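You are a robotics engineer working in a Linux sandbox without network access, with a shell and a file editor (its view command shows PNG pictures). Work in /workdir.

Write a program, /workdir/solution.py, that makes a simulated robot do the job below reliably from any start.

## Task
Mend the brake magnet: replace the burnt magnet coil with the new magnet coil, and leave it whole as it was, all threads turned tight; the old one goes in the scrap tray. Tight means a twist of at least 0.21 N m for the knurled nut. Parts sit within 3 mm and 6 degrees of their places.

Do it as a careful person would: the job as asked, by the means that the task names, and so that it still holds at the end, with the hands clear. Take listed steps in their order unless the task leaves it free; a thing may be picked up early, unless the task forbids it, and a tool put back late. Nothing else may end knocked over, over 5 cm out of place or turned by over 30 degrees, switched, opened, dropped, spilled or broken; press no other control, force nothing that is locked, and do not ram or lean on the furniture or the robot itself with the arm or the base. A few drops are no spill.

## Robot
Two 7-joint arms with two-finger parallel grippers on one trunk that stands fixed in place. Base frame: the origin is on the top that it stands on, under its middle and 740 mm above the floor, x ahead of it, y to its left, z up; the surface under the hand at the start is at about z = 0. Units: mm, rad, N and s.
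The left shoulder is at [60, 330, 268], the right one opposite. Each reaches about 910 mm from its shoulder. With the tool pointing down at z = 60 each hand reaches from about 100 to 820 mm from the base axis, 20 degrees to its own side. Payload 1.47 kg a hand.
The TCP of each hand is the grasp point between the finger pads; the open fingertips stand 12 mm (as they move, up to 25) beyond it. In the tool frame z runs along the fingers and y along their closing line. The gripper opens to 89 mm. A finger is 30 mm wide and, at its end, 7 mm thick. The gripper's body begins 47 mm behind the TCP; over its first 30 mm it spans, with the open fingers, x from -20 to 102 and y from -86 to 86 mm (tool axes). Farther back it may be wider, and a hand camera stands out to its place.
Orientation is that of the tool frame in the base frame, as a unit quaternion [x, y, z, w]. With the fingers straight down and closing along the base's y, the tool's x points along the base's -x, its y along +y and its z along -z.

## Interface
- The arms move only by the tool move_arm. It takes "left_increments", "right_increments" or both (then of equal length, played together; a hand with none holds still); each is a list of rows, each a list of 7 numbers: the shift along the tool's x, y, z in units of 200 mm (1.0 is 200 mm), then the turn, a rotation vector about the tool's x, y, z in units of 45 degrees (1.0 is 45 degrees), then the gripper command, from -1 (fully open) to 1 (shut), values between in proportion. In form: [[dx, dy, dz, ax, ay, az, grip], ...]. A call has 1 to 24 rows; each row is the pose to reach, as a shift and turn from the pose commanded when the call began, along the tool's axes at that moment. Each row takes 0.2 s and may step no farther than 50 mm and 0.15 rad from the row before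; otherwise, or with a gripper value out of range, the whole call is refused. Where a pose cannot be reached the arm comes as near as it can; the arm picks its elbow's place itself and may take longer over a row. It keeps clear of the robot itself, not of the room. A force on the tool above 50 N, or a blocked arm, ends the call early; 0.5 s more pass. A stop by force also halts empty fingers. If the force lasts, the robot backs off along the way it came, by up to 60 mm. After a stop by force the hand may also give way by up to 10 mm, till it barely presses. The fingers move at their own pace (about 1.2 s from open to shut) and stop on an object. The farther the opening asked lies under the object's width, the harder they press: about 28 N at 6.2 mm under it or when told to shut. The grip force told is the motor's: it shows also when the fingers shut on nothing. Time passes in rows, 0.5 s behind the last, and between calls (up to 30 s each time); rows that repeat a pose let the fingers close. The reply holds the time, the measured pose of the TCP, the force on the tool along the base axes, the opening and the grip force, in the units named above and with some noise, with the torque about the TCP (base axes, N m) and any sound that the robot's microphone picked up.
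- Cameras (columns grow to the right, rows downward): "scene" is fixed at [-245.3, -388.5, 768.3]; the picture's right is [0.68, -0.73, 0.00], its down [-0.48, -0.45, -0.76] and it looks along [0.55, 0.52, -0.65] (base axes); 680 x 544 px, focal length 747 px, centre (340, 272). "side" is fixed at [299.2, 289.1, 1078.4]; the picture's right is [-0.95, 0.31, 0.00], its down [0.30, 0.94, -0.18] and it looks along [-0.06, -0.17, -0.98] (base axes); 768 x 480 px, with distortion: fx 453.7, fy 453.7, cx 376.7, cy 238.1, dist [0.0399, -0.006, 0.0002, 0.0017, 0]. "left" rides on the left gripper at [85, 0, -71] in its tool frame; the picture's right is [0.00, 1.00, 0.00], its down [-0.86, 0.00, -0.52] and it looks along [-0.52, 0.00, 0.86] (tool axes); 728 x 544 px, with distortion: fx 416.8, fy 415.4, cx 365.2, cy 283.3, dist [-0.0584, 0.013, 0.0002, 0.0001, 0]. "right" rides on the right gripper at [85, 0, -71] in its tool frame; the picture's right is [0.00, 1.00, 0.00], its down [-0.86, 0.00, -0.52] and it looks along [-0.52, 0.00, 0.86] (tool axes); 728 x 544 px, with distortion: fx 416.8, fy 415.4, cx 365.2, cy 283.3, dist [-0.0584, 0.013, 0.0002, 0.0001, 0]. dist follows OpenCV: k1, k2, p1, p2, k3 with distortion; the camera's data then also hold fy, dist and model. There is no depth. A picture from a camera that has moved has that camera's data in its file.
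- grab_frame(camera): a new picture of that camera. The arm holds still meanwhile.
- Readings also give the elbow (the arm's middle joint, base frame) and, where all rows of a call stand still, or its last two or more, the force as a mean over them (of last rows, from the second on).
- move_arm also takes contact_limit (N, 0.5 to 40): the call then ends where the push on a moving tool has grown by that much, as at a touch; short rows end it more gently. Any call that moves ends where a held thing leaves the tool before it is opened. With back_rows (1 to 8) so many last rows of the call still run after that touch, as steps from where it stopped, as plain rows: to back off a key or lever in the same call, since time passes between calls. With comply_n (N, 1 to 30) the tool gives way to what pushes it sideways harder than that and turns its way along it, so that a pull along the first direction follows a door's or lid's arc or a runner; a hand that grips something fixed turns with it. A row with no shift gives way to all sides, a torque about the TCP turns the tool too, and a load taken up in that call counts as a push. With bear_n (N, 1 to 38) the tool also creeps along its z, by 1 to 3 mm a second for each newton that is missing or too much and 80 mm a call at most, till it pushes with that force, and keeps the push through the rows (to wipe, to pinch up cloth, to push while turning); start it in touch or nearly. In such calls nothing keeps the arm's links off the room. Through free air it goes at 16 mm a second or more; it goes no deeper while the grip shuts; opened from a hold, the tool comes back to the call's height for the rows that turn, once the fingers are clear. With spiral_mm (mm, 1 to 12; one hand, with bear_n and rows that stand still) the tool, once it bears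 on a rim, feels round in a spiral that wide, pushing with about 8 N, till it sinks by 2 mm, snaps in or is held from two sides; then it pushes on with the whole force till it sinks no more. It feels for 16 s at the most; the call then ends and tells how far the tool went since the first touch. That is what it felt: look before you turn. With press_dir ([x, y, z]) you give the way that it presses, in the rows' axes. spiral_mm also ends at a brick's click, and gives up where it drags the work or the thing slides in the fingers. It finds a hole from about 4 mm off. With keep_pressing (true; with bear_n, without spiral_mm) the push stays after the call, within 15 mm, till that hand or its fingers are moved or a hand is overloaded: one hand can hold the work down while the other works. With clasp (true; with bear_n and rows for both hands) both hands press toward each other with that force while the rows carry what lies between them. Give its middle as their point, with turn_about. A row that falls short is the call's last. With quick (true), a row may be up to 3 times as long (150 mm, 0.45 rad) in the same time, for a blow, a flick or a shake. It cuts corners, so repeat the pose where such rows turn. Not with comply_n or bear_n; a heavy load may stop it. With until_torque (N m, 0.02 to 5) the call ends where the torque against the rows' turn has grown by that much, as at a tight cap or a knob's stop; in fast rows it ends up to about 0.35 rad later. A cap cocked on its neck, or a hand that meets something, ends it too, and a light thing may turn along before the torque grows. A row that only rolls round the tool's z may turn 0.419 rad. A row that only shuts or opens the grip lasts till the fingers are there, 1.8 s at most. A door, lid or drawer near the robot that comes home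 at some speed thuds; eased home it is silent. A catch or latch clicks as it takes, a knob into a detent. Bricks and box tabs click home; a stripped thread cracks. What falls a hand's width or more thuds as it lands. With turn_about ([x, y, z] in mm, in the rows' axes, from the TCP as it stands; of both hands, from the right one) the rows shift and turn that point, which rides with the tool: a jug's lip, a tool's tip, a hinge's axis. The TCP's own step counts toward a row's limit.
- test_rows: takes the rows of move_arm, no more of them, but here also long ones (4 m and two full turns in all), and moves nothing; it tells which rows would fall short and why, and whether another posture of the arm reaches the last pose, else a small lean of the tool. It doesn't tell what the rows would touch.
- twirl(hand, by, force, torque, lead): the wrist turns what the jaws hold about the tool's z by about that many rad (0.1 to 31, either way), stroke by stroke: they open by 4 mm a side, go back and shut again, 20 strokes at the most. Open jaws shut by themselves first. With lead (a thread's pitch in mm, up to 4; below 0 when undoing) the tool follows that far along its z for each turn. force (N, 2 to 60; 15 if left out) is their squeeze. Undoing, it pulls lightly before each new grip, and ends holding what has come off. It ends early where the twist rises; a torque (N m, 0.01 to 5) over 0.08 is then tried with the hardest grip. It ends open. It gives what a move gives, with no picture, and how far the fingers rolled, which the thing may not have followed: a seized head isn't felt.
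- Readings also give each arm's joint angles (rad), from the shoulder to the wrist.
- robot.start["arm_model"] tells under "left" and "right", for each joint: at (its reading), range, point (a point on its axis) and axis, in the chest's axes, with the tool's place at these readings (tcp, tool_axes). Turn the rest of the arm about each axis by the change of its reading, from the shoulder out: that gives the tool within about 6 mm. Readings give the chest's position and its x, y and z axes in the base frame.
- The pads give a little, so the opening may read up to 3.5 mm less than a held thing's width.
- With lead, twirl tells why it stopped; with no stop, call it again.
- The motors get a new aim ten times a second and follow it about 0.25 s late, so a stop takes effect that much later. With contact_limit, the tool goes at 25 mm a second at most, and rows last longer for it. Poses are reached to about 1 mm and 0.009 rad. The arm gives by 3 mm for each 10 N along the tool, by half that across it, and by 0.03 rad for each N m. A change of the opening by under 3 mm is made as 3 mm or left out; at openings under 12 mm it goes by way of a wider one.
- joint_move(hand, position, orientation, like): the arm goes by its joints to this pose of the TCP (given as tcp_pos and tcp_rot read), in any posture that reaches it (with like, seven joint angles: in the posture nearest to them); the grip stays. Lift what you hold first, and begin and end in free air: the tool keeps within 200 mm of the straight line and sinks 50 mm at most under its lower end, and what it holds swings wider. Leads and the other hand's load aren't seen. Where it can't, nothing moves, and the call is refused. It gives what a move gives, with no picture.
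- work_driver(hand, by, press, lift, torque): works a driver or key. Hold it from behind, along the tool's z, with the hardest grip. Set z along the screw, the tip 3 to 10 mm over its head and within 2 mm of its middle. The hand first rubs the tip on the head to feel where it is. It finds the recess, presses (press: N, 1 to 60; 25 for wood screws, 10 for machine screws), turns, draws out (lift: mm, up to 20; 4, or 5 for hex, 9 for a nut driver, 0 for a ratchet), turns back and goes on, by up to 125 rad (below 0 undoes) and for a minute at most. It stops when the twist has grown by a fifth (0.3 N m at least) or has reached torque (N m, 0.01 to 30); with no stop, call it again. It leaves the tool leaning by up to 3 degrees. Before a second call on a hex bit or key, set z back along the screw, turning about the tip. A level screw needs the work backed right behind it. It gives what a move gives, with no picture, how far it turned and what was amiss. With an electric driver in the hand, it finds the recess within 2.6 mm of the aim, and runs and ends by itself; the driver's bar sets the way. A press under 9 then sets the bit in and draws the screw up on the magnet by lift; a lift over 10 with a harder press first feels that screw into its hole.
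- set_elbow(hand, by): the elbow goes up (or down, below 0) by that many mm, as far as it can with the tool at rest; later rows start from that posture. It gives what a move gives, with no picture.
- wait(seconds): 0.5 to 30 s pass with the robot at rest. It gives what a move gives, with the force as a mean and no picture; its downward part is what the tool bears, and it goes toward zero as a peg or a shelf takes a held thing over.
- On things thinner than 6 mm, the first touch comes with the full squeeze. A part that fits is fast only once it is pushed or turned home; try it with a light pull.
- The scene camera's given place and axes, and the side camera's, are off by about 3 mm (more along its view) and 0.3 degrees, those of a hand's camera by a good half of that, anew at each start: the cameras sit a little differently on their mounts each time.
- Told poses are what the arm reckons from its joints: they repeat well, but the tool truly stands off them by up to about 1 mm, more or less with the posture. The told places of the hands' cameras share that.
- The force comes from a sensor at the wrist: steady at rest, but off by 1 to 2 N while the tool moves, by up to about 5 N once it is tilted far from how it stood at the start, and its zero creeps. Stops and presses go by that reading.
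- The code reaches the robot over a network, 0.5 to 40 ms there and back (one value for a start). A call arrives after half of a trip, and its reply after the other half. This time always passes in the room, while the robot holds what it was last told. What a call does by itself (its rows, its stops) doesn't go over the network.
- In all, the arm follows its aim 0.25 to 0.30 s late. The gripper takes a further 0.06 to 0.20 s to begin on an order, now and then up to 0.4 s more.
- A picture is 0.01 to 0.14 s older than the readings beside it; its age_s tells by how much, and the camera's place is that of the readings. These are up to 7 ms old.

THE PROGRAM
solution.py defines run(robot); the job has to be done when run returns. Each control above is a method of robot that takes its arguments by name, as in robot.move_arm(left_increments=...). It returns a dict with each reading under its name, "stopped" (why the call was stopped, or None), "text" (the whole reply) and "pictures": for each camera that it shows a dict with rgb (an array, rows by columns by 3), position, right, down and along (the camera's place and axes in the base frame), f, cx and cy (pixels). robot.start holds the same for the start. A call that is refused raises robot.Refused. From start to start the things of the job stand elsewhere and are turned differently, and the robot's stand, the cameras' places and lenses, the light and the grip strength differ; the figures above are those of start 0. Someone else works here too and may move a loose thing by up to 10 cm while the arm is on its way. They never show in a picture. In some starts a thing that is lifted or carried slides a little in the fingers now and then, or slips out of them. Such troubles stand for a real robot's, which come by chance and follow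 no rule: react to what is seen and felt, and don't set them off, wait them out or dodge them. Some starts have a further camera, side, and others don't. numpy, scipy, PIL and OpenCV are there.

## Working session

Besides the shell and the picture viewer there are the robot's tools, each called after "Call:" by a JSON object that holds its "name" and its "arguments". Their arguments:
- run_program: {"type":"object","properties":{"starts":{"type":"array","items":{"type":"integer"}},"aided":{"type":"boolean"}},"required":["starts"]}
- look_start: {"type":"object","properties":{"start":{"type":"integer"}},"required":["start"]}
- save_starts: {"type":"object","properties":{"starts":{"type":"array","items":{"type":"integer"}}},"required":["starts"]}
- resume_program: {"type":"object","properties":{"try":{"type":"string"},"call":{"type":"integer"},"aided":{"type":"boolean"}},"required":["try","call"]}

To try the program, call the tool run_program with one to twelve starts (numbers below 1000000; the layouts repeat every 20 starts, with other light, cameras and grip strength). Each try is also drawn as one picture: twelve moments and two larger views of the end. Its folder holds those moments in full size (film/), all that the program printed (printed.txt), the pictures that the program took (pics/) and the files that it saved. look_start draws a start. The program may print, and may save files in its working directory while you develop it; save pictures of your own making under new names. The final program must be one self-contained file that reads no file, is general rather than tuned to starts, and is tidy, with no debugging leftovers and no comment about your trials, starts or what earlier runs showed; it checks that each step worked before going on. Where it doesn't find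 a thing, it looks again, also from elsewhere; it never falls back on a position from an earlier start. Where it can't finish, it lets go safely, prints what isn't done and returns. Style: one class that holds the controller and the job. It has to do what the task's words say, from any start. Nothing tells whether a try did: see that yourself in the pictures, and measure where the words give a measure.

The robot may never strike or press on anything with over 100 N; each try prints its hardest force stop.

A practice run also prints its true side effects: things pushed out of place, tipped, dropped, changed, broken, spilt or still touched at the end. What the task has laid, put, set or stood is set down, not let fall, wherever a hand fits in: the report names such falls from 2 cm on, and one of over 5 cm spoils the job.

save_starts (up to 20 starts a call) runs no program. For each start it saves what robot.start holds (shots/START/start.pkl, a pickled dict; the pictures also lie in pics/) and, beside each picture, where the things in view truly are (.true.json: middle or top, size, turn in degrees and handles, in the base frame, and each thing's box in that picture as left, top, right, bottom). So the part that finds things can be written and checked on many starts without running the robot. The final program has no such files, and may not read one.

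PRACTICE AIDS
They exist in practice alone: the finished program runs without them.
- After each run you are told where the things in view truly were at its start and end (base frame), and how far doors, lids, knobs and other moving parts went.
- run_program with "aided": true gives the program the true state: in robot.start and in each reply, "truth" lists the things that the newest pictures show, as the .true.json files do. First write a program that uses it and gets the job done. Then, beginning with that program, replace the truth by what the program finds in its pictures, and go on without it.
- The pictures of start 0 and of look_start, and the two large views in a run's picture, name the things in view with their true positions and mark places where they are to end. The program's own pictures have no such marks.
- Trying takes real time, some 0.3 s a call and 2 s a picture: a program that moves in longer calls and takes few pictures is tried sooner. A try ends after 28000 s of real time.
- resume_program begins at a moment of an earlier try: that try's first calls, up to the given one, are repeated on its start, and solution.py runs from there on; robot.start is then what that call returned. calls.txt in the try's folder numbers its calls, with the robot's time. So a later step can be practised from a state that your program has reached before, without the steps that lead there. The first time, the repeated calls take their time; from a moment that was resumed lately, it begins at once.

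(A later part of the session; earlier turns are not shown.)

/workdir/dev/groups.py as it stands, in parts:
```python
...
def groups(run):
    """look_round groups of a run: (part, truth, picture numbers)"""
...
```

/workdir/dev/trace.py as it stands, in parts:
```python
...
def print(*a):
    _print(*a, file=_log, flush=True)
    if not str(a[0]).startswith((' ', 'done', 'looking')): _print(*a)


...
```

```bash
cd /workdir && cat src/d_find.py
```

```text
    # ------------------------------------------------------------------ finding things

    def picture(self, camera=None):
        camera = camera or self.hand
        view = self.read_picture(self.robot.grab_frame(camera=camera)["pictures"][camera], camera)
        self.map_room(view)
        return view

    def survey(self):
        """Views of the whole work area, from the hand and from the fixed cameras."""
        self.jaws(OPEN)
        views = []
        for x, y, yaw in SURVEY:
            station = pose(x, -self.arm.side * y, HIGH, -self.arm.side * yaw, roll=180)
            if self.reachable(station):
                self.travel(station)
                views.append(self.picture())
        return views + [self.picture(camera) for camera in self.camera_error if camera not in self.arms]

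    def look_from(self, place, spin, height, shift):
        """A view of a place from one side; None if the hand can't get there."""
        tool = pose(*place, height, angle_of(place - self.arm.shoulder) + spin, roll=180) @ pose(x=shift)
        if self.crowding(tool, self.arm.opening, None) > 0.5 or not self.reachable(tool):
            return None
        self.travel(tool)
        return self.picture()

    def look_at(self, place, height, shift=0.0):
        """A view of a place from the handiest side; None if there is none."""
        spins = [self.polar(self.arm.aim)[3], 0, 60, -60, 120, -120, 160, -160]
        views = (self.look_from(place, spin, *offset) for offset in ((height, shift), (HIGH, 60), (HIGH, 150))
                 for spin in spins)
        return next((view for view in views if view), None)

    def look_round(self, place):
        """Views of a place from all sides that the hand can get to."""
        self.jaws(OPEN)
        views = [self.look_from(place, spin, 230.0, 70.0) or self.look_from(place, spin, 300.0, 20.0)
                 for spin in np.arange(-150, 151, 60) * (-1 if self.polar(self.arm.aim)[3] > 0 else 1)]
        return [view for view in views if view]

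    def measure(self, view, face, guess, spread):
        """Fit a face to a view: its pose, and how well its edges, colour and holes agree (0 if not)."""
        where, edges = self.fit([view], [(face, np.eye(4))], guess, spread)
        colour = self.shows(view, face.colour, moved(where, face.area)).mean()
        area, holes = (self.sample(view, view.tones, moved(where, points)) for points in (face.area, face.holes))
        unlike = [norm(tones - np.median(area, axis=0), axis=1) > 0.45 for tones in (area, holes)]
        contrast = unlike[1].mean() - unlike[0].mean() if len(holes) else 1.0
        self.last = edges, colour, contrast  #DEV
        return where, edges * contrast if edges > 0.3 and colour > 0.45 and contrast > 0.2 else 0.0

    def matches(self, views, part, height, near=None, radius=140.0):
        """Where the views seem to show a level part with its middle at this height, likeliest first."""
        low, high = WORK_AREA if near is None else (near - radius, near + radius)
        found = [(*match, view) for view in views for match in self.detect(view, part.face, pose(z=height), low, high)]
        return sorted(found, key=lambda match: -match[0])

    def shows_tabs(self, view, where):
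        """Whether a view shows the two brass terminals on the top of the new coil at this pose."""
        warm, tab = view.tones @ (0, 1, -1), lattice(*TAB, 0.5)
        flange, *tabs = (self.sample(view, warm, moved(where, points))
                         for points in (NEW.face.area, tab, tab * (-1, -1, 1)))
        return np.max(tabs, axis=1).min() > np.median(flange) + 0.04

    def way_up(self, views, part, where):
        """The pose of a part whose face was seen here. Only the new coil's top and bottom differ."""
        if part is NEW and not any(self.shows_tabs(view, where) for view in views):
            return where @ pose(roll=180)
        return where

    def spot(self, views, part, near=None):
        """The pose of a thing that lies flat with bare table round it, in the best of these views."""
        rim = part.face.points[:, :2] + 15 * part.face.normals[:, :2]
        for score, guess, view in self.matches(views, part, part.size[2] / 2, near)[:4]:
            if score > (0.35 if part is TRAY else 0.5):
                where, quality = self.measure(view, part.face, guess, LEVEL)
                around = moved(at_height(where, 0.0), np.c_[rim, np.zeros(len(rim))])
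                if quality and (part is TRAY or self.shows(view, "table", around).mean() > 0.15):
                    return self.way_up([view], part, where)
        return None

    def likely_places(self, views, part, near):
        """Up to three points, clear of the known things, where the views agree on a part's colour."""
        cells = lattice((-150, -150, 4), (150, 150, 160), 6).reshape(51, 51, 27, 3) + (*near, 0)
        votes = np.mean([self.shows(view, part.face.colour, cells) for view in views], axis=0) ** 4
        votes = ndimage.gaussian_filter(votes * (self.gaps(cells) > 2), part.size.min() / 18, mode="constant")
        for _ in range(3):
            if votes.max() > 0.02:
                place = cells.reshape(-1, 3)[np.argmax(votes)]
                votes[norm(cells - place, axis=-1) < 0.4 * part.size.max()] = 0
                yield place

    def facing(self, views, where):
        """The views that have the top of a thing at this pose in sight, the squarest first."""
        eyes = [moved(inv(where), self.camera_pose(view)[:3, 3]) for view in views]
        ranked = sorted(zip(views, [eye[2] / norm(eye) for eye in eyes]), key=lambda pair: -pair[1])
        return [view for view, square in ranked if square > 0.25 and self.project(view, where[:3, 3])[1]]

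    def make_out(self, views, part, near):
        """The pose of a part that lies near this place in whatever way, or None."""
        if len(views) < 2:
            return None
        half = np.full(2, 0.3 * part.size.max() + 10)
        slants = [pose(yaw=yaw, pitch=tilt) for tilt, count in ((0, 1), (22, 6), (45, 10), (68, 14), (90, 16))
                  for yaw in np.arange(count) * 360 / count]
        found = [match[:2] for match in self.matches(views, part, part.size[2] / 2, near)[:2]]
        for place in self.likely_places(views, part, near):
            frames = [pose(*place) @ slant for slant in slants]
            found += sorted((match for frame in frames for view in self.facing(views, frame)[:2]
                             for match in self.detect(view, part.face, frame, -half, half)),
                            key=lambda match: -match[0])[:4]
        best, best_quality = None, 0.0
        for _, where in found:
            for _ in range(2):
                showing = self.facing(views, where)[:4]
                quality = 0.0
                if len(showing) > 1:
                    where, quality = self.measure(showing, part.face, where, (8, 8, 8, 0.25, 0.25, 0.2))
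            print("   candidate", twist_of(where), where[:3, 2], quality)  #DEV
            if quality > best_quality:
                best, best_quality = where, quality
        if best is None:
            return None
        if best[2, 2] > 0.99 and abs(best[2, 3] - part.size[2] / 2) < 3:
            best = pose(*best[:2, 3], part.size[2] / 2, angle_of(best[:, 0]))
        return self.way_up(self.facing(views, best)[:4], part, best)

    def search(self, part):
        """Look for a thing where it was lost, then all over the table, then from the other hand."""
        print(f"looking for the {part.name}")
        near = self.lost_near[part.name]
        if self.load:
            self.park()
        for hand in (self.hand, "right", "left"):
            self.use(hand)
            if part is TRAY:
                yield self.spot(self.survey(), part)
                continue
            yield self.make_out(self.look_round(near), part, near)
            views = self.survey()
            yield self.spot(views, part)
            for place in [*self.likely_places(views, part, near), self.magnet[:3, 3]]:
                yield self.make_out(self.look_round(place[:2]), part, place[:2])

    def locate(self, part):
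        """The pose of a thing that is not in the hand; it is looked for if it was lost."""
        if self.where[part.name] is None:
            self.where[part.name] = next((where for where in self.search(part) if where is not None), None)
            print("   found", None if self.where[part.name] is None else self.where[part.name][:3, 2:].T)  #DEV
        if self.where[part.name] is None:
            raise RuntimeError(f"the {part.name} was not found")
        return self.where[part.name]

    def find_everything(self):
        self.hand = "left"
        for hand in ("right", "left", "right"):
            self.use(hand)
            views = self.survey()
            for part in (NEW, TRAY):
                if self.where[part.name] is None:
                    self.where[part.name] = self.spot(views, part)
            if self.magnet is None:
                guesses = [guess for _, guess, _ in self.matches(views, NUT, NUT.seat)[:6]]
                self.use("right")
                any(self.gauge_magnet(guess[:2, 3]) for guess in guesses)
            missing = [part.name for part in (NUT, NEW, TRAY) if self.where[part.name] is None]
            if not missing:
                return
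        raise RuntimeError("not found: " + ", ".join(missing))

    def gauge_magnet(self, place):
        """Measure the magnet, and with it the hand camera's mounting, from several sides."""
        faces = [(part.face, pose(z=part.seat)) for part in (NUT, BAR)]
        spread = (5, 5, 0.15, 1e-3, 1e-3, 0.1)
        view = self.look_at(place, 230.0)
        nuts = self.matches([view], NUT, NUT.seat, place, 40.0) if view else []
        bars = self.matches([view], BAR, BAR.seat, nuts[0][1][:2, 3], 6.0) if nuts else []
        if not bars:
            return False
        magnet, quality = self.fit([view], faces, pose(z=-BAR.seat) @ bars[0][1], spread)
        if quality < 0.3:
            return False
        for spin in (-10, -35, 15, -60, 40):
            self.sweep = angle_of(magnet[:2, 3] - self.arm.shoulder) + spin
            stations = [pose(*magnet[:2, 3], 160, self.sweep + share * STROKE, roll=180) for share in (0.5, 0, -0.5)]
            if self.reachable(*stations, at_height(stations[-1], NUT.seat + NUT_GRIP)):
                break
        views = [view]
        for station in stations:
            self.travel(station)
            views.append(self.picture())
        magnet, quality = self.fit(views, faces, pose(*magnet[:2, 3], 0, angle_of(magnet[:, 0])), spread, calibrate=True)
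        if quality < 0.4:
            self.camera_error[self.hand] = np.zeros(6)
            return False
        self.magnet = pose(*magnet[:3, 3], angle_of(magnet[:, 0]))
        for part in (NUT, BAR, OLD):
            self.where[part.name] = self.seat_of(part)
        return True

    def seat_of(self, part):
        return self.magnet @ pose(z=part.seat)

    def holding(self, part):
        return self.load is not None and self.load.part is part

    def on_stud(self, part, rise):
        """Whether a part sits square on the magnet, at most so high over its seat."""
        if self.holding(part):
            return False
        where = inv(self.seat_of(part)) @ self.locate(part)
        square = where[2, 2] > 0.995 and (part is NUT or abs(where[0, 0]) > 0.995)
        return square and norm(where[:2, 3]) < 2.5 and -3 < where[2, 3] < rise

    def on_table(self, part):
        """Whether a part lies flat on the table."""
        return not self.holding(part) and abs(self.locate(part)[2, 3] - part.size[2] / 2) < 0.5
```

```bash
cd /workdir && cat src/e_handle.py
```

```text
    # ------------------------------------------------------------------ taking and placing

    def grips(self, part, where):
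        """The ways to grip a part at this pose, each with the tool's pose in the part's frame.

        A proper grip is one with which the part can be put on the magnet. The others cost more
        the more the hand must lean, to take the part and then to set it down the right way up.
        """
        turns = range(0, 360, 30 if part is NUT else 180 if part is BAR else 90)
        sides = [(pose(yaw=turn), part is NUT or turn % 180 == 0, part.size[1 - turn % 180 // 90]) for turn in turns]
        faces = [(pose(roll=roll), False, part.size[2]) for roll in (90, -90)]
        for (jaws, square, width), lean in product(sides + faces, range(0, 360, 15)):
            grip = jaws @ pose(pitch=lean, roll=180)
            slant = tilt_of(where @ grip)
            if slant > 47:
                continue
            off = tilt_of(grip) if part is NEW else 90 - abs(90 - tilt_of(grip))
            leaning = (slant / 30) ** 2 + ((off / 30) ** 2 if off < 110 else (off / 30 - 3) ** 2 + 12)
            reach = self.finger_reach(width)
            tips = moved(where @ grip, lattice((-15, -width / 2 - 9, 0), (15, width / 2 + 9, 0), 1e3))
            deepest = (tips[:, 2].min() - where[2, 3] + underside(part, where) - 1.0) / np.cos(np.radians(slant))
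            for shift, depth in product((0, 30, -30) if part is BAR else (0,), (5.5, 1.0, -3.0)):
                if depth <= deepest:
                    proper = square and lean == 0 and shift == 0 and depth > 5
                    awkward = 4 * (not proper) + abs(shift) / 30 + (depth / 4 if jaws[2, 1] else 1 - depth / 5.5)
                    yield Record(part=part, grip=pose(shift) @ grip @ pose(z=depth - reach), width=width,
                                 proper=proper, cost=awkward + leaning)

    @staticmethod
    def backed_off(tool):
        """The pose from which the tool comes in along its own axis."""
        return tool @ pose(z=-np.clip((tool[2, 3] - HOVER) / tool[2, 2], 30, 150))

    def choose_grip(self, part, hands):
        """The handiest grip that fits in and is in reach, changing hands if need be."""
        where = self.where[part.name]
        hands = [hand for hand in hands if norm(where[:2, 3] - self.arms[hand].shoulder) < 780]
        options = [Record(**vars(grip), hand=hand) for hand, grip in product(hands, self.grips(part, where))]
        for option in options:
            tool = where @ option.grip
            option.cost += abs(self.polar(tool, hand=option.hand)[3]) / 180
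            option.cost += self.crowding(tool, option.width + 14, part, option.hand)
        options = sorted((option for option in options if np.isfinite(option.cost)), key=lambda option: option.cost)[:100]
        for option in sorted(options, key=lambda option: ((option.cost - options[0].cost) // 5, hands.index(option.hand))):
            self.use(option.hand)
            if self.reachable(self.backed_off(where @ option.grip), where @ option.grip):
                option.proper &= option.hand == "right"
                print("   grip", option.hand, twist_of(option.grip), option.width, option.proper, option.cost)  #DEV
                return option
        self.lose(part, where, "is out of both hands' reach")

    def approach(self, part, hands):
        """Bring a hand over a part, and see that it is still there; returns the grip to use."""
        for _ in range(4):
            planned = self.locate(part)
            load = self.choose_grip(part, hands)
            self.jaws(load.width + 14)
            self.travel(self.backed_off(planned @ load.grip))
            if not self.on_table(part) or self.gaps(planned[:3, 3], part) < 35:
                return load
            where = self.spot([self.picture()], part, planned[:2, 3])
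            if where is None:
                self.lose(part, planned, "is not where it was")
            turn = angle_of((inv(where) @ planned)[:, 0])
            self.where[part.name] = where = where @ pose(yaw=turn if part is NUT else 180 * round(turn / 180))
            if distance(planned, where) < 8:
                self.travel(self.backed_off(where @ load.grip))
                return load
        raise Setback(f"the {part.name} did not stay in one place")

    def pick(self, part, hands=("right", "left")):
        """Take a part from where it is and lift it clear."""
        load = self.approach(part, hands)
        where = self.where[part.name]
        tool = where @ load.grip
        met = self.slide(tool, 6.0, contact_limit=7) and self.slide(tool, 3.0, contact_limit=7)
        if not met and load.proper and distance(where, self.seat_of(part)) < 1e-6:
            self.learn_bias(part, inv(self.tcp()) @ where)
        if met or not -9 < self.jaws(0) - load.width < 4:
            self.jaws(load.width + 14)
            self.slide(self.backed_off(tool), 20.0)
            self.lose(part, where, "was missed")
        load.proper &= abs(self.reading("width") - load.width) < 2
        load.width = float(self.reading("width"))
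        load.held = inv(load.grip)
        load.held[[0, 2], 3] = moved(inv(self.tcp()), where[:3, 3])[[0, 2]]
        self.load, self.where[part.name] = load, None
        self.slide(self.backed_off(tool), 14.0)

    def see_in_hand(self, part, expected):
        """The pose in the tool frame at which the camera sees a part between the fingers, or None."""
        view, tool = self.picture(), self.tcp()
        frame = tool @ pose(*expected[:3, 3])
        faces = [(part.face, inv(frame) @ tool @ expected)]
        starts = [pose(x, 0, z, pitch=pitch) for x, z, pitch in
                  ((0, 0, 0), (6, 0, 0), (-6, 0, 0), (0, 7, 0), (0, 0, 9), (0, 0, -9))]
        fits = [self.fit([view], faces, frame @ start, (3, 1, 2, 3e-3, 0.05, 5e-3)) for start in starts]
        where, quality = max(fits, key=lambda fit: fit[1] - distance(frame, fit[0]) / 150)
        print("   in hand", part.name, twist_of(inv(frame) @ where) * np.repeat([1, 57.3], 3), round(quality, 2))  #DEV
        return inv(tool) @ where @ faces[0][1] if quality > 0.35 else None

    def learn_bias(self, part, held):
        """Note how the camera misjudges a part that still sits in its place, between open fingers."""
        if (self.hand, part.seat) not in self.bias:
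            seen = self.see_in_hand(part, held)
            if seen is not None and distance(held, seen) < 6:
                self.bias[self.hand, part.seat] = held @ inv(seen)

    def regauge(self):
        """See how the load lies in the fingers now; tells whether it could be made out."""
        load = self.load
        if load.held[2, 2] > -0.8:
            return False
        bias = self.bias.get((self.hand, load.part.seat), np.eye(4))
        seen = self.see_in_hand(load.part, inv(bias) @ load.held)
        if seen is not None:
            load.held = bias @ seen
        print("   held", load.held[:3, 3], load.held[:3, 2])  #DEV
        return seen is not None

    def tool_for(self, where):
        """The tool pose that has the load at this pose."""
        return where @ inv(self.load.held)

    def turn_to(self, where):
        """How far the hand has to turn to have the load at this pose, in rad."""
        return norm(twist_of(inv(self.arm.aim) @ self.tool_for(where))[3:])

    def let_go(self, where):
        load, self.load = self.load, None
        self.jaws(load.width + 14)
        self.where[load.part.name] = where
        self.slide(self.backed_off(self.arm.aim), 25.0)

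    def set_down(self, where):
        """Lower the load till it stands at this pose, and let go; False if it met something else."""
        part = self.load.part
        self.travel(pose(z=55) @ self.tool_for(where))
        self.regauge()
        goal = self.tool_for(where)
        self.travel(pose(z=55) @ goal)
        if self.lower(pose(z=14) @ goal, 4.0, step=5.0, beyond=0.0) > 3 or self.lower(goal, 3.0, beyond=12.0) > 12:
            self.slide(pose(z=55) @ goal, 10.0)
            return False
        self.let_go(where)
        if abs(where[2, 2]) < 0.999:
            self.where[part.name], self.lost_near[part.name] = None, where[:2, 3]
        elif where[2, 2] < 0 and part is not NEW:
            self.where[part.name] = where @ pose(roll=180)
        return True

    def fits_at(self, where):
        """Whether the hand has the room and the reach to put its load at this pose."""
        tool = self.tool_for(where)
        return (self.crowding(pose(z=1.5) @ tool, self.load.width + 14, self.load.part) < 2
                and self.reachable(pose(z=55) @ tool, tool, self.backed_off(tool)))

    def stances(self, flat):
        """Orientations in which the load may be let go, best first.

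        It rests on a side, or as near to that as the hand can lean, so that it settles there.
        With flat, the side that it has to stand on comes before the others.
        """
        part, held = self.load.part, pose(roll=180) @ pose(*-self.load.held[:3, 3]) @ self.load.held
        x, y, z = held[:3, :3].T
        proper, others = [z] if part is NEW else [z, -z], [x, -x, y, -y]
        slants = 0, 15, 30, 38 if part in (OLD, NEW) else 54
        for ups in (proper, others) if flat else (proper + others,):
            for slant, up in product(slants, sorted(ups, key=lambda up: -up[2])):
                lean = max(0.0, np.degrees(np.arccos(min(up[2], 1.0))) - slant)
                if lean <= 62:
                    hinge = np.cross(up, (0, 0, 1))
                    yield screw(np.r_[0, 0, 0, np.radians(lean) * hinge / max(norm(hinge), 1e-9)]) @ held
        yield held

    def park(self):
        """Set the load down on a free piece of the table."""
        part = self.load.part
        places = list(islice(self.parking_places(part), 8))
        for stance, (x, y) in product(list(self.stances(True)), places):
            options = [pose(x, y, underside(part, stance), yaw) @ stance for yaw in range(0, 360, 45)]
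            where = next((where for where in sorted(options, key=self.turn_to) if self.fits_at(where)), None)
            if where is not None and self.set_down(where):
                return
        raise RuntimeError(f"there is no free place for the {part.name}")

    def put_aside(self, part):
        if not self.on_table(part):
            if self.load is None:
                self.pick(part)
            self.park()
            self.locate(part)

    def fetch(self, part):
        """Have a part in the right hand, gripped so that it can go on the magnet."""
        for _ in range(6):
            if self.load is None:
                self.pick(part)
            if self.load.proper:
                return
            self.park()
        raise Setback(f"the {part.name} could not be gripped squarely")

    def bring_over_stud(self, part, yaws, height):
        """Hold a part this high over its seat, as it lies in the fingers; returns the seated pose."""
        self.fetch(part)
        seats = [self.seat_of(part) @ pose(yaw=yaw) for yaw in yaws]
        seat = next((seat for seat in seats if self.fits_at(pose(z=height) @ seat)), seats[0])
        self.travel(at_height(self.tool_for(seat), HOVER + 5))
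        if not self.regauge() or tilt_of(self.load.held) > 10 or abs(self.load.held[0, 3]) > 10:
            self.load.proper = False
            raise Setback(f"the {part.name} has shifted in the fingers")
        self.travel(pose(z=height) @ self.tool_for(seat))
        return seat

    def feel_in(self, force, width):
        """Bear on the rim that the load stands on, and feel round till it sinks."""
        down = inv(self.arm.aim)[:3, :3] @ (0, 0, -1)
        self.play([self.arm.aim] * 3, bear_n=force, spiral_mm=width, press_dir=down.round(4).tolist())

    def put_on(self, part):
        """Lower the new coil on to the core, or the bar on to its dowels, and see that it is home."""
        if not self.on_stud(part, 2.0):
            seat = self.bring_over_stud(part, (0, 180), 62.0 if part is NEW else 36.0)
            goal = self.tool_for(seat)
            height = self.lower(goal, 6.0, step=3.0)
            for _ in range(2):
                if height > 2.5:
                    self.feel_in(10, 4)
                    height = self.lower(pose(*(self.arm.aim - goal)[:2, 3]) @ goal, 8.0, step=3.0)
            print("   left", height)  #DEV
            if height > 6.0:
                self.slide(self.backed_off(self.arm.aim), 10.0)
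                raise Setback(f"the {part.name} did not go home")
            self.let_go(self.seat_of(part))
            self.check_home(part)
        self.where[part.name] = self.seat_of(part)

    def check_home(self, part):
        seat = self.seat_of(part)
        where, quality = self.measure(self.picture(), part.face, seat, (0.6, 0.6, 3, 0.05, 0.05, 0.05))
        error = twist_of(inv(seat) @ where)
        print("   home", part.name, error.round(3), quality)  #DEV
        if not quality or norm(error[:3]) > 2.8 or norm(error[3:5]) > 0.07:
            self.lose(part, seat, "is not seated")

    def find_tray(self):
        """Look at the tray once more, as it may have been moved; returns the view."""
        tray = self.where[TRAY.name]
        view = self.look_at(tray[:2, 3], 215.0, -25.0 if self.load else 0.0)
        self.where[TRAY.name] = self.spot([view], TRAY, tray[:2, 3]) if view else None
        if self.where[TRAY.name] is None:
            self.lose(TRAY, tray, "is not where it was")
        return view

    def place_in_tray(self):
        """A pose for the load in the tray that the hand can reach, or None."""
        tray = self.where[TRAY.name]
        stance = next(self.stances(False))
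        along = max(stance[:3, :3].T, key=lambda axis: abs(axis[0]))
        spots = [at_height(tray, 4 + underside(OLD, stance)) @ pose(x, y, 0, yaw - angle_of(along)) @ stance
                 for x, y in lattice((-36, -22), (36, 22), 18) for yaw in (0, 90, 180, 270)]

        def cost(where):
            cramped = max(0.0, 215 - self.polar(self.tool_for(where))[0])
            return norm((where - tray)[:2, 3]) + 20 * self.turn_to(where) + 2 * cramped

        return next((where for where in sorted(spots, key=cost) if self.fits_at(where)), None)

    def scrap_old_coil(self):
        """Stand the burnt coil in the tray. Where the right hand can't reach in, the left takes over."""
        self.locate(TRAY)
        for hands in ("right", "left"), ("left", "right"):
            if self.load is None:
                self.pick(OLD, hands)
            self.find_tray()
            where = self.place_in_tray()
            if where is not None:
                break
            self.park()
        if where is None or not self.set_down(where):
            raise Setback("the burnt coil did not get into the tray")
        view = self.find_tray()
        if abs(where[2, 2]) < 0.999 or not self.measure(view, OLD.face, self.where[OLD.name], LEVEL)[1]:
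            self.where[OLD.name], self.lost_near[OLD.name] = None, where[:2, 3]
        offset = (inv(self.where[TRAY.name]) @ self.locate(OLD))[:3, 3]
        print("   in tray", offset)  #DEV
        if np.any(abs(offset) > (52, 37, 21)):
            raise Setback("the burnt coil is not in the tray")

    # ------------------------------------------------------------------ the nut

    def nut_rise(self):
        """How far the nut on the stud stands over its seat, as the camera sees it from above."""
        self.use("right")
        self.jaws(NUT.size[0] + 11)
        self.travel(self.backed_off(self.on_nut(-1, 0.0)))
        view, seat = self.picture(), self.seat_of(NUT)
        fits = [self.measure(view, NUT.face, pose(z=rise) @ seat, (0.05, 0.05, 4, 1e-3, 1e-3, 1e-3))
                for rise in (0, 5, 10)]
        where, quality = max(fits, key=lambda fit: fit[1])
        print("   rise", where[2, 3] - seat[2, 3], quality)  #DEV
        if not quality:
            self.lose(NUT, seat, "is not on the stud")
        return where[2, 3] - seat[2, 3]

    def on_nut(self, way, rise):
        """The tool pose from which a stroke begins; way is 1 to do the nut up, -1 to undo it."""
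        x, y, z = self.seat_of(NUT)[:3, 3]
        return pose(x, y, z + NUT_GRIP + max(rise, 0.0), self.sweep + way * STROKE / 2, roll=180)

    def rolls(self, way, count, lead=0.0):
        """Poses that roll the tool through one stroke while it follows a thread of this lead."""
        return [self.arm.aim @ pose(z=lead * angle / 360, yaw=angle)
                for angle in np.linspace(0, way * STROKE, count + 1)[1:]]

    def straddle_nut(self, start):
        """Bring the open fingers round the nut on the stud."""
        self.jaws(NUT.size[0] + 11)
        if norm((self.arm.aim - start)[:3, 3]) < 12:
            self.follow([start])
        else:
            self.travel(pose(z=20) @ start)
            if self.lower(start, 7.0, step=4.0, beyond=0.0) > 2:
                raise Setback("the fingers met something at the nut")

    def take_nut(self, way, rise):
        """Close the fingers on the nut on the stud, with a whole stroke ahead of them."""
        start, back = self.on_nut(way, rise), self.rolls(-way, 8)
        if distance(back[-1], start) < 0.6:
            self.play([self.arm.aim, *back, back[-1]], [NUT.size[0] + 11] * 9 + [0])
        else:
            self.straddle_nut(start)
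            self.jaws(0)
        if abs(self.reading("width") - NUT.size[0]) > 3:
            self.lose(NUT, start, "was missed")

    def thread_holds(self):
        """Pull lightly at the gripped nut. If it comes, the hand stays up with it."""
        rest = self.arm.aim
        self.play([pose(z=4) @ rest] * 3)
        holds = self.reading("contact_force")[2] < -3.5 and self.tcp()[2, 3] - rest[2, 3] < 2.8
        print("   pull", self.reading("contact_force")[2], self.tcp()[2, 3] - rest[2, 3])  #DEV
        if holds:
            self.play([rest])
        return holds

    def carry_nut(self):
        """Count the gripped nut as the hand's load, and lift it off the stud."""
        self.load = Record(part=NUT, width=NUT.size[0], held=pose(z=NUT_GRIP, roll=180), proper=True)
        self.where[NUT.name] = None
        self.slide(self.backed_off(self.arm.aim), 10.0)

    def unscrew_nut(self):
        if self.on_stud(NUT, 11.0):
            rise = self.nut_rise()
            if rise < 2.0:
                rise = 0.0
                self.straddle_nut(self.on_nut(1, rise))
                self.learn_bias(NUT, pose(*moved(inv(self.tcp()), self.seat_of(NUT)[:3, 3]), roll=180))
            for _ in range(26):
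                self.take_nut(-1, rise)
                self.play(self.rolls(-1, 8, PITCH))
                rise = min(rise + PITCH * STROKE / 360, 10.0)
                if rise > 5.0 and not self.thread_holds():
                    break
            else:
                raise Setback("the nut did not come off")
            self.carry_nut()
        self.put_aside(NUT)

    def set_nut_on_stud(self):
        """Lower the nut over the stud's end, down to the start of the thread, and let go."""
        start = self.on_nut(1, 0.0)
        seat = self.bring_over_stud(NUT, [angle_of((inv(self.magnet) @ start)[:, 0])], 22.0)
        goal = self.tool_for(seat)
        rise = self.lower(pose(z=7) @ goal, 3.0, beyond=3.0) + 7
        for _ in range(2):
            if rise > 9.8:
                self.feel_in(6, 4)
                rise = self.tcp()[2, 3] - goal[2, 3]
        print("   entered", rise)  #DEV
        if rise > 9.8:
            self.slide(self.backed_off(self.arm.aim), 10.0)
            raise Setback("the nut did not go on to the stud")
        self.let_go(pose(z=rise) @ self.seat_of(NUT))

    def catch_thread(self, rise):
        """Turn the nut on the stud, bearing lightly, till a pull shows that the thread has it."""
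        for _ in range(4):
            self.take_nut(1, rise)
            self.play(self.rolls(1, 16), bear_n=4)
            self.play([self.tcp()])
            if self.thread_holds():
                return
            self.lower(pose(z=-6) @ self.arm.aim, 3.0, beyond=0.0)
        self.play([pose(z=4) @ self.arm.aim])
        self.carry_nut()
        raise Setback("the thread did not take the nut")

    def screw_nut_on(self):
        if not self.on_stud(NUT, 11.0):
            self.set_nut_on_stud()
        rise = self.nut_rise()
        if rise > 5.0:
            self.catch_thread(rise)
            rise -= PITCH / 2
        for _ in range(int(max(rise, 0) / (PITCH * STROKE / 360)) + 5):
            self.take_nut(1, rise)
            if self.play(self.rolls(1, 8, PITCH), until_torque=0.15) and rise < 2.0:
                break
            rise -= PITCH * STROKE / 360
        twist = self.tighten()
        self.jaws(NUT.size[0] + 11)
        self.slide(self.backed_off(self.arm.aim), 20.0)
        self.where[NUT.name] = self.seat_of(NUT)
        if twist < TIGHT:
            raise Setback(f"the nut took a twist of only {twist:.2f} N m")
        self.check_home(NUT)
        print(f"the nut took a twist of {twist:.2f} N m")

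    def tighten(self):
        """Turn the seated nut on with the full grip; returns the greatest steady twist it took."""
        twist = 0.0
        for _ in range(3):
            self.jaws(NUT.size[0] + 11)
            idle = self.reading("wrist_torque")[2]
            self.take_nut(1, 0.0)
            self.play(self.rolls(1, 24)[:17], until_torque=0.45)
            for _ in range(10):
                twist = max(twist, self.reading("wrist_torque")[2] - idle)
                if twist > 1.3 * TIGHT:
                    return twist
                self.play([self.arm.aim @ pose(yaw=4)])
        return twist

    # ------------------------------------------------------------------ the job

    def attempt(self, step):
        """Do a step, taking it up again after each setback."""
        for again in range(10):
            try:
                if again:
                    self.stand_clear()
                return step()
            except Setback as setback:
                print(f"trying again: {setback}")
        raise RuntimeError("it went wrong too often")

    def stand_clear(self):
        if self.load is None:
            self.jaws(self.reading("width") + 14)
        self.rise_to(HOVER)

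    def run(self):
        steps = [("find the magnet, the new coil and the tray", self.find_everything),
                 ("take the nut off", self.unscrew_nut),
                 ("take the keeper bar off", lambda: self.put_aside(BAR)),
                 ("put the burnt coil in the scrap tray", self.scrap_old_coil),
                 ("put the new coil on the core", lambda: self.put_on(NEW)),
                 ("put the keeper bar back", lambda: self.put_on(BAR)),
                 ("screw the nut on tight", self.screw_nut_on)]
        try:
            while steps:
                self.attempt(steps[0][1])
                print(f"done: {steps.pop(0)[0]}")
        except (RuntimeError, self.robot.Refused) as trouble:
            print(f"stopped: {trouble}\nnot done: " + "; ".join(name for name, _ in steps))
        try:
            if self.load:
                self.park()
            self.stand_clear()
            self.rise_to(300.0)
        except (RuntimeError, Setback, self.robot.Refused) as trouble:
            print(f"could not draw the hand back: {trouble}")


def run(robot):
    MagnetRepair(robot).run()
```

```bash
cd /workdir && cat dev/groups.py dev/off.py dev/mk.sh dev/ed.py dev/lg.sh; ls dev; ls runs | tail -40
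```

```text
exec(open('/workdir/dev/off.py').read())
import ast
def groups(run):
    """look_round groups of a run: (part, truth, picture numbers)"""
    out=[];cur=None
    for l in open(f'/workdir/runs/{run}/trace.txt'):
        if 'jaws<look_round' in l: cur=NS(nums=[],true={},run=run); out.append(cur)
        elif ' pic ' in l and 'look_round' in l: cur.nums.append(int(l.split()[0][1:]))
        elif l.startswith('   TRUE {'):
            t=ast.literal_eval(l[8:]); cur.true[t['name']]=t
        if l.startswith('looking for the '): name=l[16:].strip()
        if 'jaws<look_round' in l: cur.part=[p for p in PARTS if p.name==name][0]
    for g in out: g.t=g.true.get({'burnt coil':'burnt magnet coil','new coil':'magnet coil'}.get(g.part.name,g.part.name))
    return [g for g in out if g.nums]
import sys,glob,pickle,time,json
import numpy as np, cv2
from types import SimpleNamespace as NS
np.set_printoptions(precision=2,suppress=True,linewidth=200)
exec(''.join(open(f).read() for f in sorted(glob.glob('/workdir/src/[a-e]_*.py'))))
def fresh(s=0):
    m=MagnetRepair(NS(start=pickle.load(open(f'/workdir/shots/{s%20}/start.pkl','rb')))); return m
M=fresh()
def P(path):
    d=json.load(open(path[:-4]+'.json')); d['rgb']=cv2.imread(path)[:,:,::-1]
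    return M.read_picture(d,path[:-4].split('_')[-1])
def pics(run): return [p for p in sorted(glob.glob(f'/workdir/runs/{run}/pics/*.png')) if '/000_' not in p]
def S(T):
    e=Rotation.from_matrix(T[:3,:3]).as_euler('ZYX',degrees=True); return f'{T[:3,3]} {e}'
def draw(view,faces,T,sc=1,im=None):
    if im is None:
        im=cv2.cvtColor(view.image.astype(np.uint8),cv2.COLOR_RGB2BGR)
        if sc!=1: im=cv2.resize(im,None,fx=sc,fy=sc,interpolation=cv2.INTER_CUBIC)
    for f,m in faces:
        uv,_=M.project(view,moved(T@m,f.points))
        for u in uv: cv2.circle(im,tuple(((u+0.5)*sc-0.5).round().astype(int).tolist()),1,(0,0,255),-1)
    return im
I=np.eye(4)
import re
def load_run(run):
    """the offline model with the run's calibration, and its pictures by call number"""
    global M
    M=fresh(int(run.split('start')[1])); T=open(f'/workdir/runs/{run}/trace.txt').read()
    m=re.search(r' magnet \[(.*?)\] cam \[(.*?)\]',T)
    if m:
        M.magnet=screw(np.array(m[1].split(),float)); M.camera_error['right']=np.array(m[2].split(),float)/np.repeat([1,57.3],3)
    ps=sorted(pics(run),key=lambda p:int(p.split('/')[-1].split('_')[0]))
    log=[l for l in T.split('\n') if ' pic ' in l]
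    return {int(l.split()[0][1:]):(p,l.split()[3]) for p,l in zip(ps,log)}
cd /workdir
cat src/a_head.py src/b_vision.py src/c_motion.py src/d_find.py src/e_handle.py > src/all.py
if [ "$1" = final ]; then grep -v '#DEV' src/all.py > solution.py; else cat src/all.py dev/trace.py $1 > solution.py; fi
python3 -c "import ast;ast.parse(open('solution.py').read())" && wc -l solution.py
import glob
def sub(a,b,n=1):
    hit=0
    for f in sorted(glob.glob('/workdir/src/[a-e]_*.py')):
        s=open(f).read()
        if a in s:
            hit+=s.count(a); open(f,'w').write(s.replace(a,b))
    if hit!=n: print('!! hits',hit,'for',a[:70])
# compact log
sed -e 's/stopped in row \([0-9]*\) ([a-z]* hand): /STOP\1 /' -e 's/; the commanded pose.*//' -e 's/the force on the tool changed by as much as was asked/touch/' -e "s/{'camera': '\([a-z]*\)'}/\1/" -e 's/, /,/g' -e 's/ g=[0-9.]*//' $1/trace.txt | sed -e "s/ stops so far[^N]*N//" | cut -c1-${2:-190}
base.py
base2.py
cam.py
col.py
crop.py
e1.py
e10.py
e2.py
e3.py
e4.py
e5.py
e6.py
e7.py
e8.py
e9.py
ed.py
grid.py
groups.py
lg.sh
m1.py
m2.py
mk.sh
mont.py
off.py
summ.py
t1.py
t2.py
t3.py
t_grip.py
t_sky.py
t_tab.py
t_tab2.py
t_tray.py
trace.py
x_elbow.py
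x_env.py
x_wrap.py
002_start0
003_start0
004_start0
005_start0
006_start0
007_start0
008_start0
009_start0
010_start0
011_start0
012_start0
013_start0
014_start1
014_start2
014_start3
014_start4
015_start8
016_start4
017_start0
017_start11
017_start12
017_start2
017_start4
017_start5
017_start6
017_start8
018_start4
019_start0
020_start0
020_start1
020_start10
020_start11
020_start12
020_start2
020_start3
020_start8
021_start0
022_start10
```

```bash
cd /workdir && cat dev/trace.py; cat > /tmp/g.py <<'E'
exec(open('/workdir/dev/groups.py').read())
for run in sorted(p.split('/')[-1] for p in glob.glob('/workdir/runs/0[12][0789]_*')):
    try: gs=groups(run)
    except Exception as e: print(run,'ERR',e); continue
    for g in gs: print(run,g.part.name,g.nums,g.t)
E
python3 /tmp/g.py | cut -c1-330
```

```text
_log = open('trace.txt', 'w'); _print = print
def print(*a):
    _print(*a, file=_log, flush=True)
    if not str(a[0]).startswith((' ', 'done', 'looking')): _print(*a)


class _Trace:
    def __init__(s, r):
        s.r = r; s.start = r.start; s.Refused = r.Refused; s.n = 0; s.m = None
        np.set_printoptions(precision=2, suppress=True, linewidth=250)
    def __getattr__(s, name):
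        import sys
        def f(**k):
            fr = sys._getframe(1); st = []
            while fr and len(st) < 4:
                if fr.f_code.co_name[0] != '<' and fr.f_code.co_name not in ('play', 'attempt', 'run', 'follow'): st.append(fr.f_code.co_name)
                if fr.f_code.co_name == 'attempt': break
                fr = fr.f_back
            st = '<'.join(st); s.n += 1
            try: r = getattr(s.r, name)(**k)
            except s.Refused as e:
                print(f"  .{s.n} REFUSED {name} {st} {e}"); raise
            h = k.get('hand') or ('left' if 'left_increments' in k else 'right')
            if name in ('move_arm', 'joint_move'):
                R = Rotation.from_quat(r[h + '_tcp_rot']).as_matrix()
                extra = [l for l in r['text'].split('\n') if not l.startswith(('time_s', 'left_', 'right_', 'chest', 'left joints allow', 'right joints allow', 'stops so far', 'truth'))]
                print(f"  .{s.n} {r['time_s']:.0f}s {h[0]} {st} n{len(k.get(h + '_increments', ''))} p={r[h + '_tcp_pos']} yaw={angle_of(R[:, 1]) + 90:.1f} t={tilt_of(R):.0f} F={r[h + '_contact_force']} Tz={r[h + '_wrist_torque'][2]} w={r[h + '_width']} q3={r[h + '_joint angles'][2]:.1f}", *[e[:170] for e in extra])
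            elif name == 'test_rows':
                if 'short' in r['text']: print(f"  .{s.n} test {st} {r['text'][r['text'].find('('):][:120]}")
            else:
                print(f"  .{s.n} pic {k['camera']} {st}")
                for t in r.get('truth') or []:
                    m = s.m
                    if 'centre' in t and m.load and t['name'] == m.load.part.name.replace('new', 'magnet').replace('burnt', 'burnt magnet'):
                        print('   TRUE held', moved(inv(m.tcp()), np.array(t['centre'])), t['tilt'])
                    elif 'centre' in t and 'look_round' in st and m.where.get(t['name'].replace('burnt magnet', 'burnt').replace('magnet', 'new'), 0) is None:
                        print('   TRUE', {a: b for a, b in t.items() if a not in ('box', 'size')})
            return r
        return f


def _make(robot, cls=MagnetRepair):
    t = _Trace(robot); t.m = cls(t); return t.m


def run(robot):
    import time
    t = time.time(); m = _make(robot)
    try: m.run()
    finally:
        print(' magnet', None if m.magnet is None else twist_of(m.magnet), 'cam', m.camera_error['right'] * np.repeat([1, 57.3], 3), 'real', time.time() - t)
010_start0 ERR [Errno 2] No such file or directory: '/workdir/runs/010_start0/trace.txt'
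017_start0 burnt coil [125, 128, 131, 134, 137, 140] {'name': 'burnt magnet coil', 'centre': [420.0, -191.0, 24.0], 'yaw': -135.0, 'tilt': 0, 'foot_top_z': [0.0, 48.0]}
017_start0 burnt coil [177, 180, 184, 187, 190, 193] {'name': 'burnt magnet coil', 'centre': [389.0, -245.0, 24.0], 'yaw': -85.0, 'tilt': 0, 'foot_top_z': [0.0, 48.0]}
017_start0 burnt coil [348, 351, 354, 357, 360, 363] {'name': 'burnt magnet coil', 'centre': [416.0, -190.0, 24.0], 'yaw': -45.0, 'tilt': 0, 'foot_top_z': [0.0, 48.0]}
017_start0 burnt coil [424, 427, 430, 433, 436, 439] {'name': 'burnt magnet coil', 'centre': [419.0, -189.0, 24.0], 'yaw': -45.0, 'tilt': 0, 'foot_top_z': [0.0, 48.0]}
017_start0 burnt coil [476, 479, 482, 486, 489, 492] {'name': 'burnt magnet coil', 'centre': [421.0, -177.0, 24.0], 'yaw': -47.0, 'tilt': 0, 'foot_top_z': [0.0, 48.0]}
017_start11 burnt coil [491, 494, 497, 500, 503, 506] {'name': 'burnt magnet coil', 'centre': [320.0, -219.0, 24.0], 'yaw': -135.0, 'tilt': 0, 'foot_top_z': [0.0, 48.0]}
017_start11 burnt coil [516, 519, 522, 525, 528, 531] {'name': 'burnt magnet coil', 'centre': [320.0, -219.0, 24.0], 'yaw': -135.0, 'tilt': 0, 'foot_top_z': [0.0, 48.0]}
017_start12 burnt coil [186, 189, 192, 195, 198, 201] {'name': 'burnt magnet coil', 'centre': [351.0, -103.0, 24.0], 'yaw': -87.0, 'tilt': 180, 'foot_top_z': [0.0, 48.0]}
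017_start12 burnt coil [273, 276, 279, 282, 285, 288] {'name': 'burnt magnet coil', 'centre': [338.0, -118.0, 24.0], 'yaw': 0.0, 'tilt': 180, 'foot_top_z': [0.0, 48.0]}
017_start12 burnt coil [322, 325, 328, 331, 334, 337] {'name': 'burnt magnet coil', 'centre': [410.0, -218.0, 24.0], 'yaw': 47.0, 'tilt': 180, 'foot_top_z': [0.0, 48.0]}
017_start2 burnt coil [336, 339, 342, 345, 348, 351] {'name': 'burnt magnet coil', 'centre': [284.0, -43.0, 24.0], 'yaw': 78.0, 'tilt': 0, 'foot_top_z': [0.0, 48.0]}
017_start2 burnt coil [393] {'name': 'burnt magnet coil', 'centre': [304.0, -255.0, 24.0], 'yaw': 177.0, 'tilt': 0, 'foot_top_z': [0.0, 48.0]}
017_start2 burnt coil [546, 549, 552, 555, 558, 561] {'name': 'burnt magnet coil', 'centre': [332.0, -62.0, 24.0], 'yaw': -155.0, 'tilt': 180, 'foot_top_z': [0.0, 48.0]}
017_start2 burnt coil [708, 711, 714, 717, 720, 723] {'name': 'burnt magnet coil', 'centre': [367.0, 109.0, 29.0], 'yaw': -151.0, 'tilt': 90, 'foot_top_z': [0.0, 57.0]}
017_start2 burnt coil [775, 778, 781, 784, 787, 790] {'name': 'burnt magnet coil', 'centre': [350.0, -288.0, 24.0], 'yaw': 66.0, 'tilt': 180, 'foot_top_z': [0.0, 48.0]}
017_start5 burnt coil [351, 355, 358, 361, 364, 367] {'name': 'burnt magnet coil', 'centre': [279.0, -291.0, 24.0], 'yaw': 84.0, 'tilt': 0, 'foot_top_z': [0.0, 48.0]}
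017_start8 keeper bar [104, 107, 110, 113, 116, 119] {'name': 'keeper bar', 'centre': [328.0, -90.0, 8.0], 'yaw': -89.0, 'tilt': 0, 'foot_top_z': [0.0, 16.0]}
017_start8 burnt coil [171, 174, 177, 181] {'name': 'burnt magnet coil', 'centre': [260.0, -216.0, 24.0], 'yaw': 118.0, 'tilt': 0, 'foot_top_z': [0.0, 48.0]}
017_start8 burnt coil [411, 414, 417, 420, 423, 426] {'name': 'burnt magnet coil', 'centre': [314.0, 214.0, 24.0], 'yaw': -85.0, 'tilt': 0, 'foot_top_z': [0.0, 48.0]}
017_start8 burnt coil [449, 452, 455, 458, 461, 464] {'name': 'burnt magnet coil', 'centre': [311.0, -250.0, 24.0], 'yaw': -90.0, 'tilt': 0, 'foot_top_z': [0.0, 48.0]}
017_start8 burnt coil [511, 514, 517, 521] {'name': 'burnt magnet coil', 'centre': [312.0, -247.0, 24.0], 'yaw': -45.0, 'tilt': 0, 'foot_top_z': [0.0, 48.0]}
018_start4 knurled nut [174, 177, 180, 183, 186, 189] {'name': 'knurled nut', 'centre': [391.0, -43.0, 7.0], 'yaw': 82.0, 'tilt': 0, 'foot_top_z': [0.0, 14.0]}
020_start0 keeper bar [158, 161, 164, 167, 170, 173] {'name': 'keeper bar', 'centre': [446.0, -30.0, 8.0], 'yaw': -96.0, 'tilt': 0, 'foot_top_z': [0.0, 16.0]}
020_start1 keeper bar [105, 108, 111, 114, 117, 120] {'name': 'keeper bar', 'centre': [308.0, 119.0, 8.0], 'yaw': -90.0, 'tilt': 0, 'foot_top_z': [0.0, 16.0]}
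020_start10 keeper bar [122, 125, 128, 131, 134, 137] {'name': 'keeper bar', 'centre': [418.0, -300.0, 8.0], 'yaw': -136.0, 'tilt': 0, 'foot_top_z': [0.0, 16.0]}
020_start11 keeper bar [168, 171, 174, 177, 180, 183] {'name': 'keeper bar', 'centre': [145.0, 50.0, 94.0], 'yaw': -90.0, 'tilt': 0, 'foot_top_z': [86.0, 102.0]}
020_start12 keeper bar [103, 106, 110, 113, 116, 119] {'name': 'keeper bar', 'centre': [195.0, 149.0, 94.0], 'yaw': -90.0, 'tilt': 0, 'foot_top_z': [86.0, 102.0]}
020_start12 keeper bar [131, 134, 138, 141, 144, 147] {'name': 'keeper bar', 'centre': [195.0, 150.0, 94.0], 'yaw': -90.0, 'tilt': 0, 'foot_top_z': [86.0, 102.0]}
020_start12 new coil [200, 211] {'name': 'magnet coil', 'centre': [309.0, 311.0, 24.0], 'yaw': 94.0, 'tilt': 0, 'foot_top_z': [0.0, 48.0]}
020_start2 new coil [142, 145, 148, 151] {'name': 'magnet coil', 'centre': [85.0, 186.0, 24.0], 'yaw': 154.0, 'tilt': 0, 'foot_top_z': [0.0, 48.0]}
020_start2 new coil [182, 185, 188, 191, 194, 198] {'name': 'magnet coil', 'centre': [85.0, 186.0, 24.0], 'yaw': 154.0, 'tilt': 0, 'foot_top_z': [0.0, 48.0]}
020_start2 new coil [235, 238, 241, 244, 247, 250] {'name': 'magnet coil', 'centre': [270.0, 222.0, 24.0], 'yaw': 135.0, 'tilt': 0, 'foot_top_z': [0.0, 48.0]}
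020_start8 keeper bar [165, 168, 171, 174, 177, 180] {'name': 'keeper bar', 'centre': [145.0, 50.0, 94.0], 'yaw': -91.0, 'tilt': 0, 'foot_top_z': [86.0, 102.0]}
020_start8 keeper bar [195, 198, 201, 204, 207, 210] {'name': 'keeper bar', 'centre': [145.0, 50.0, 94.0], 'yaw': -91.0, 'tilt': 0, 'foot_top_z': [86.0, 102.0]}
```

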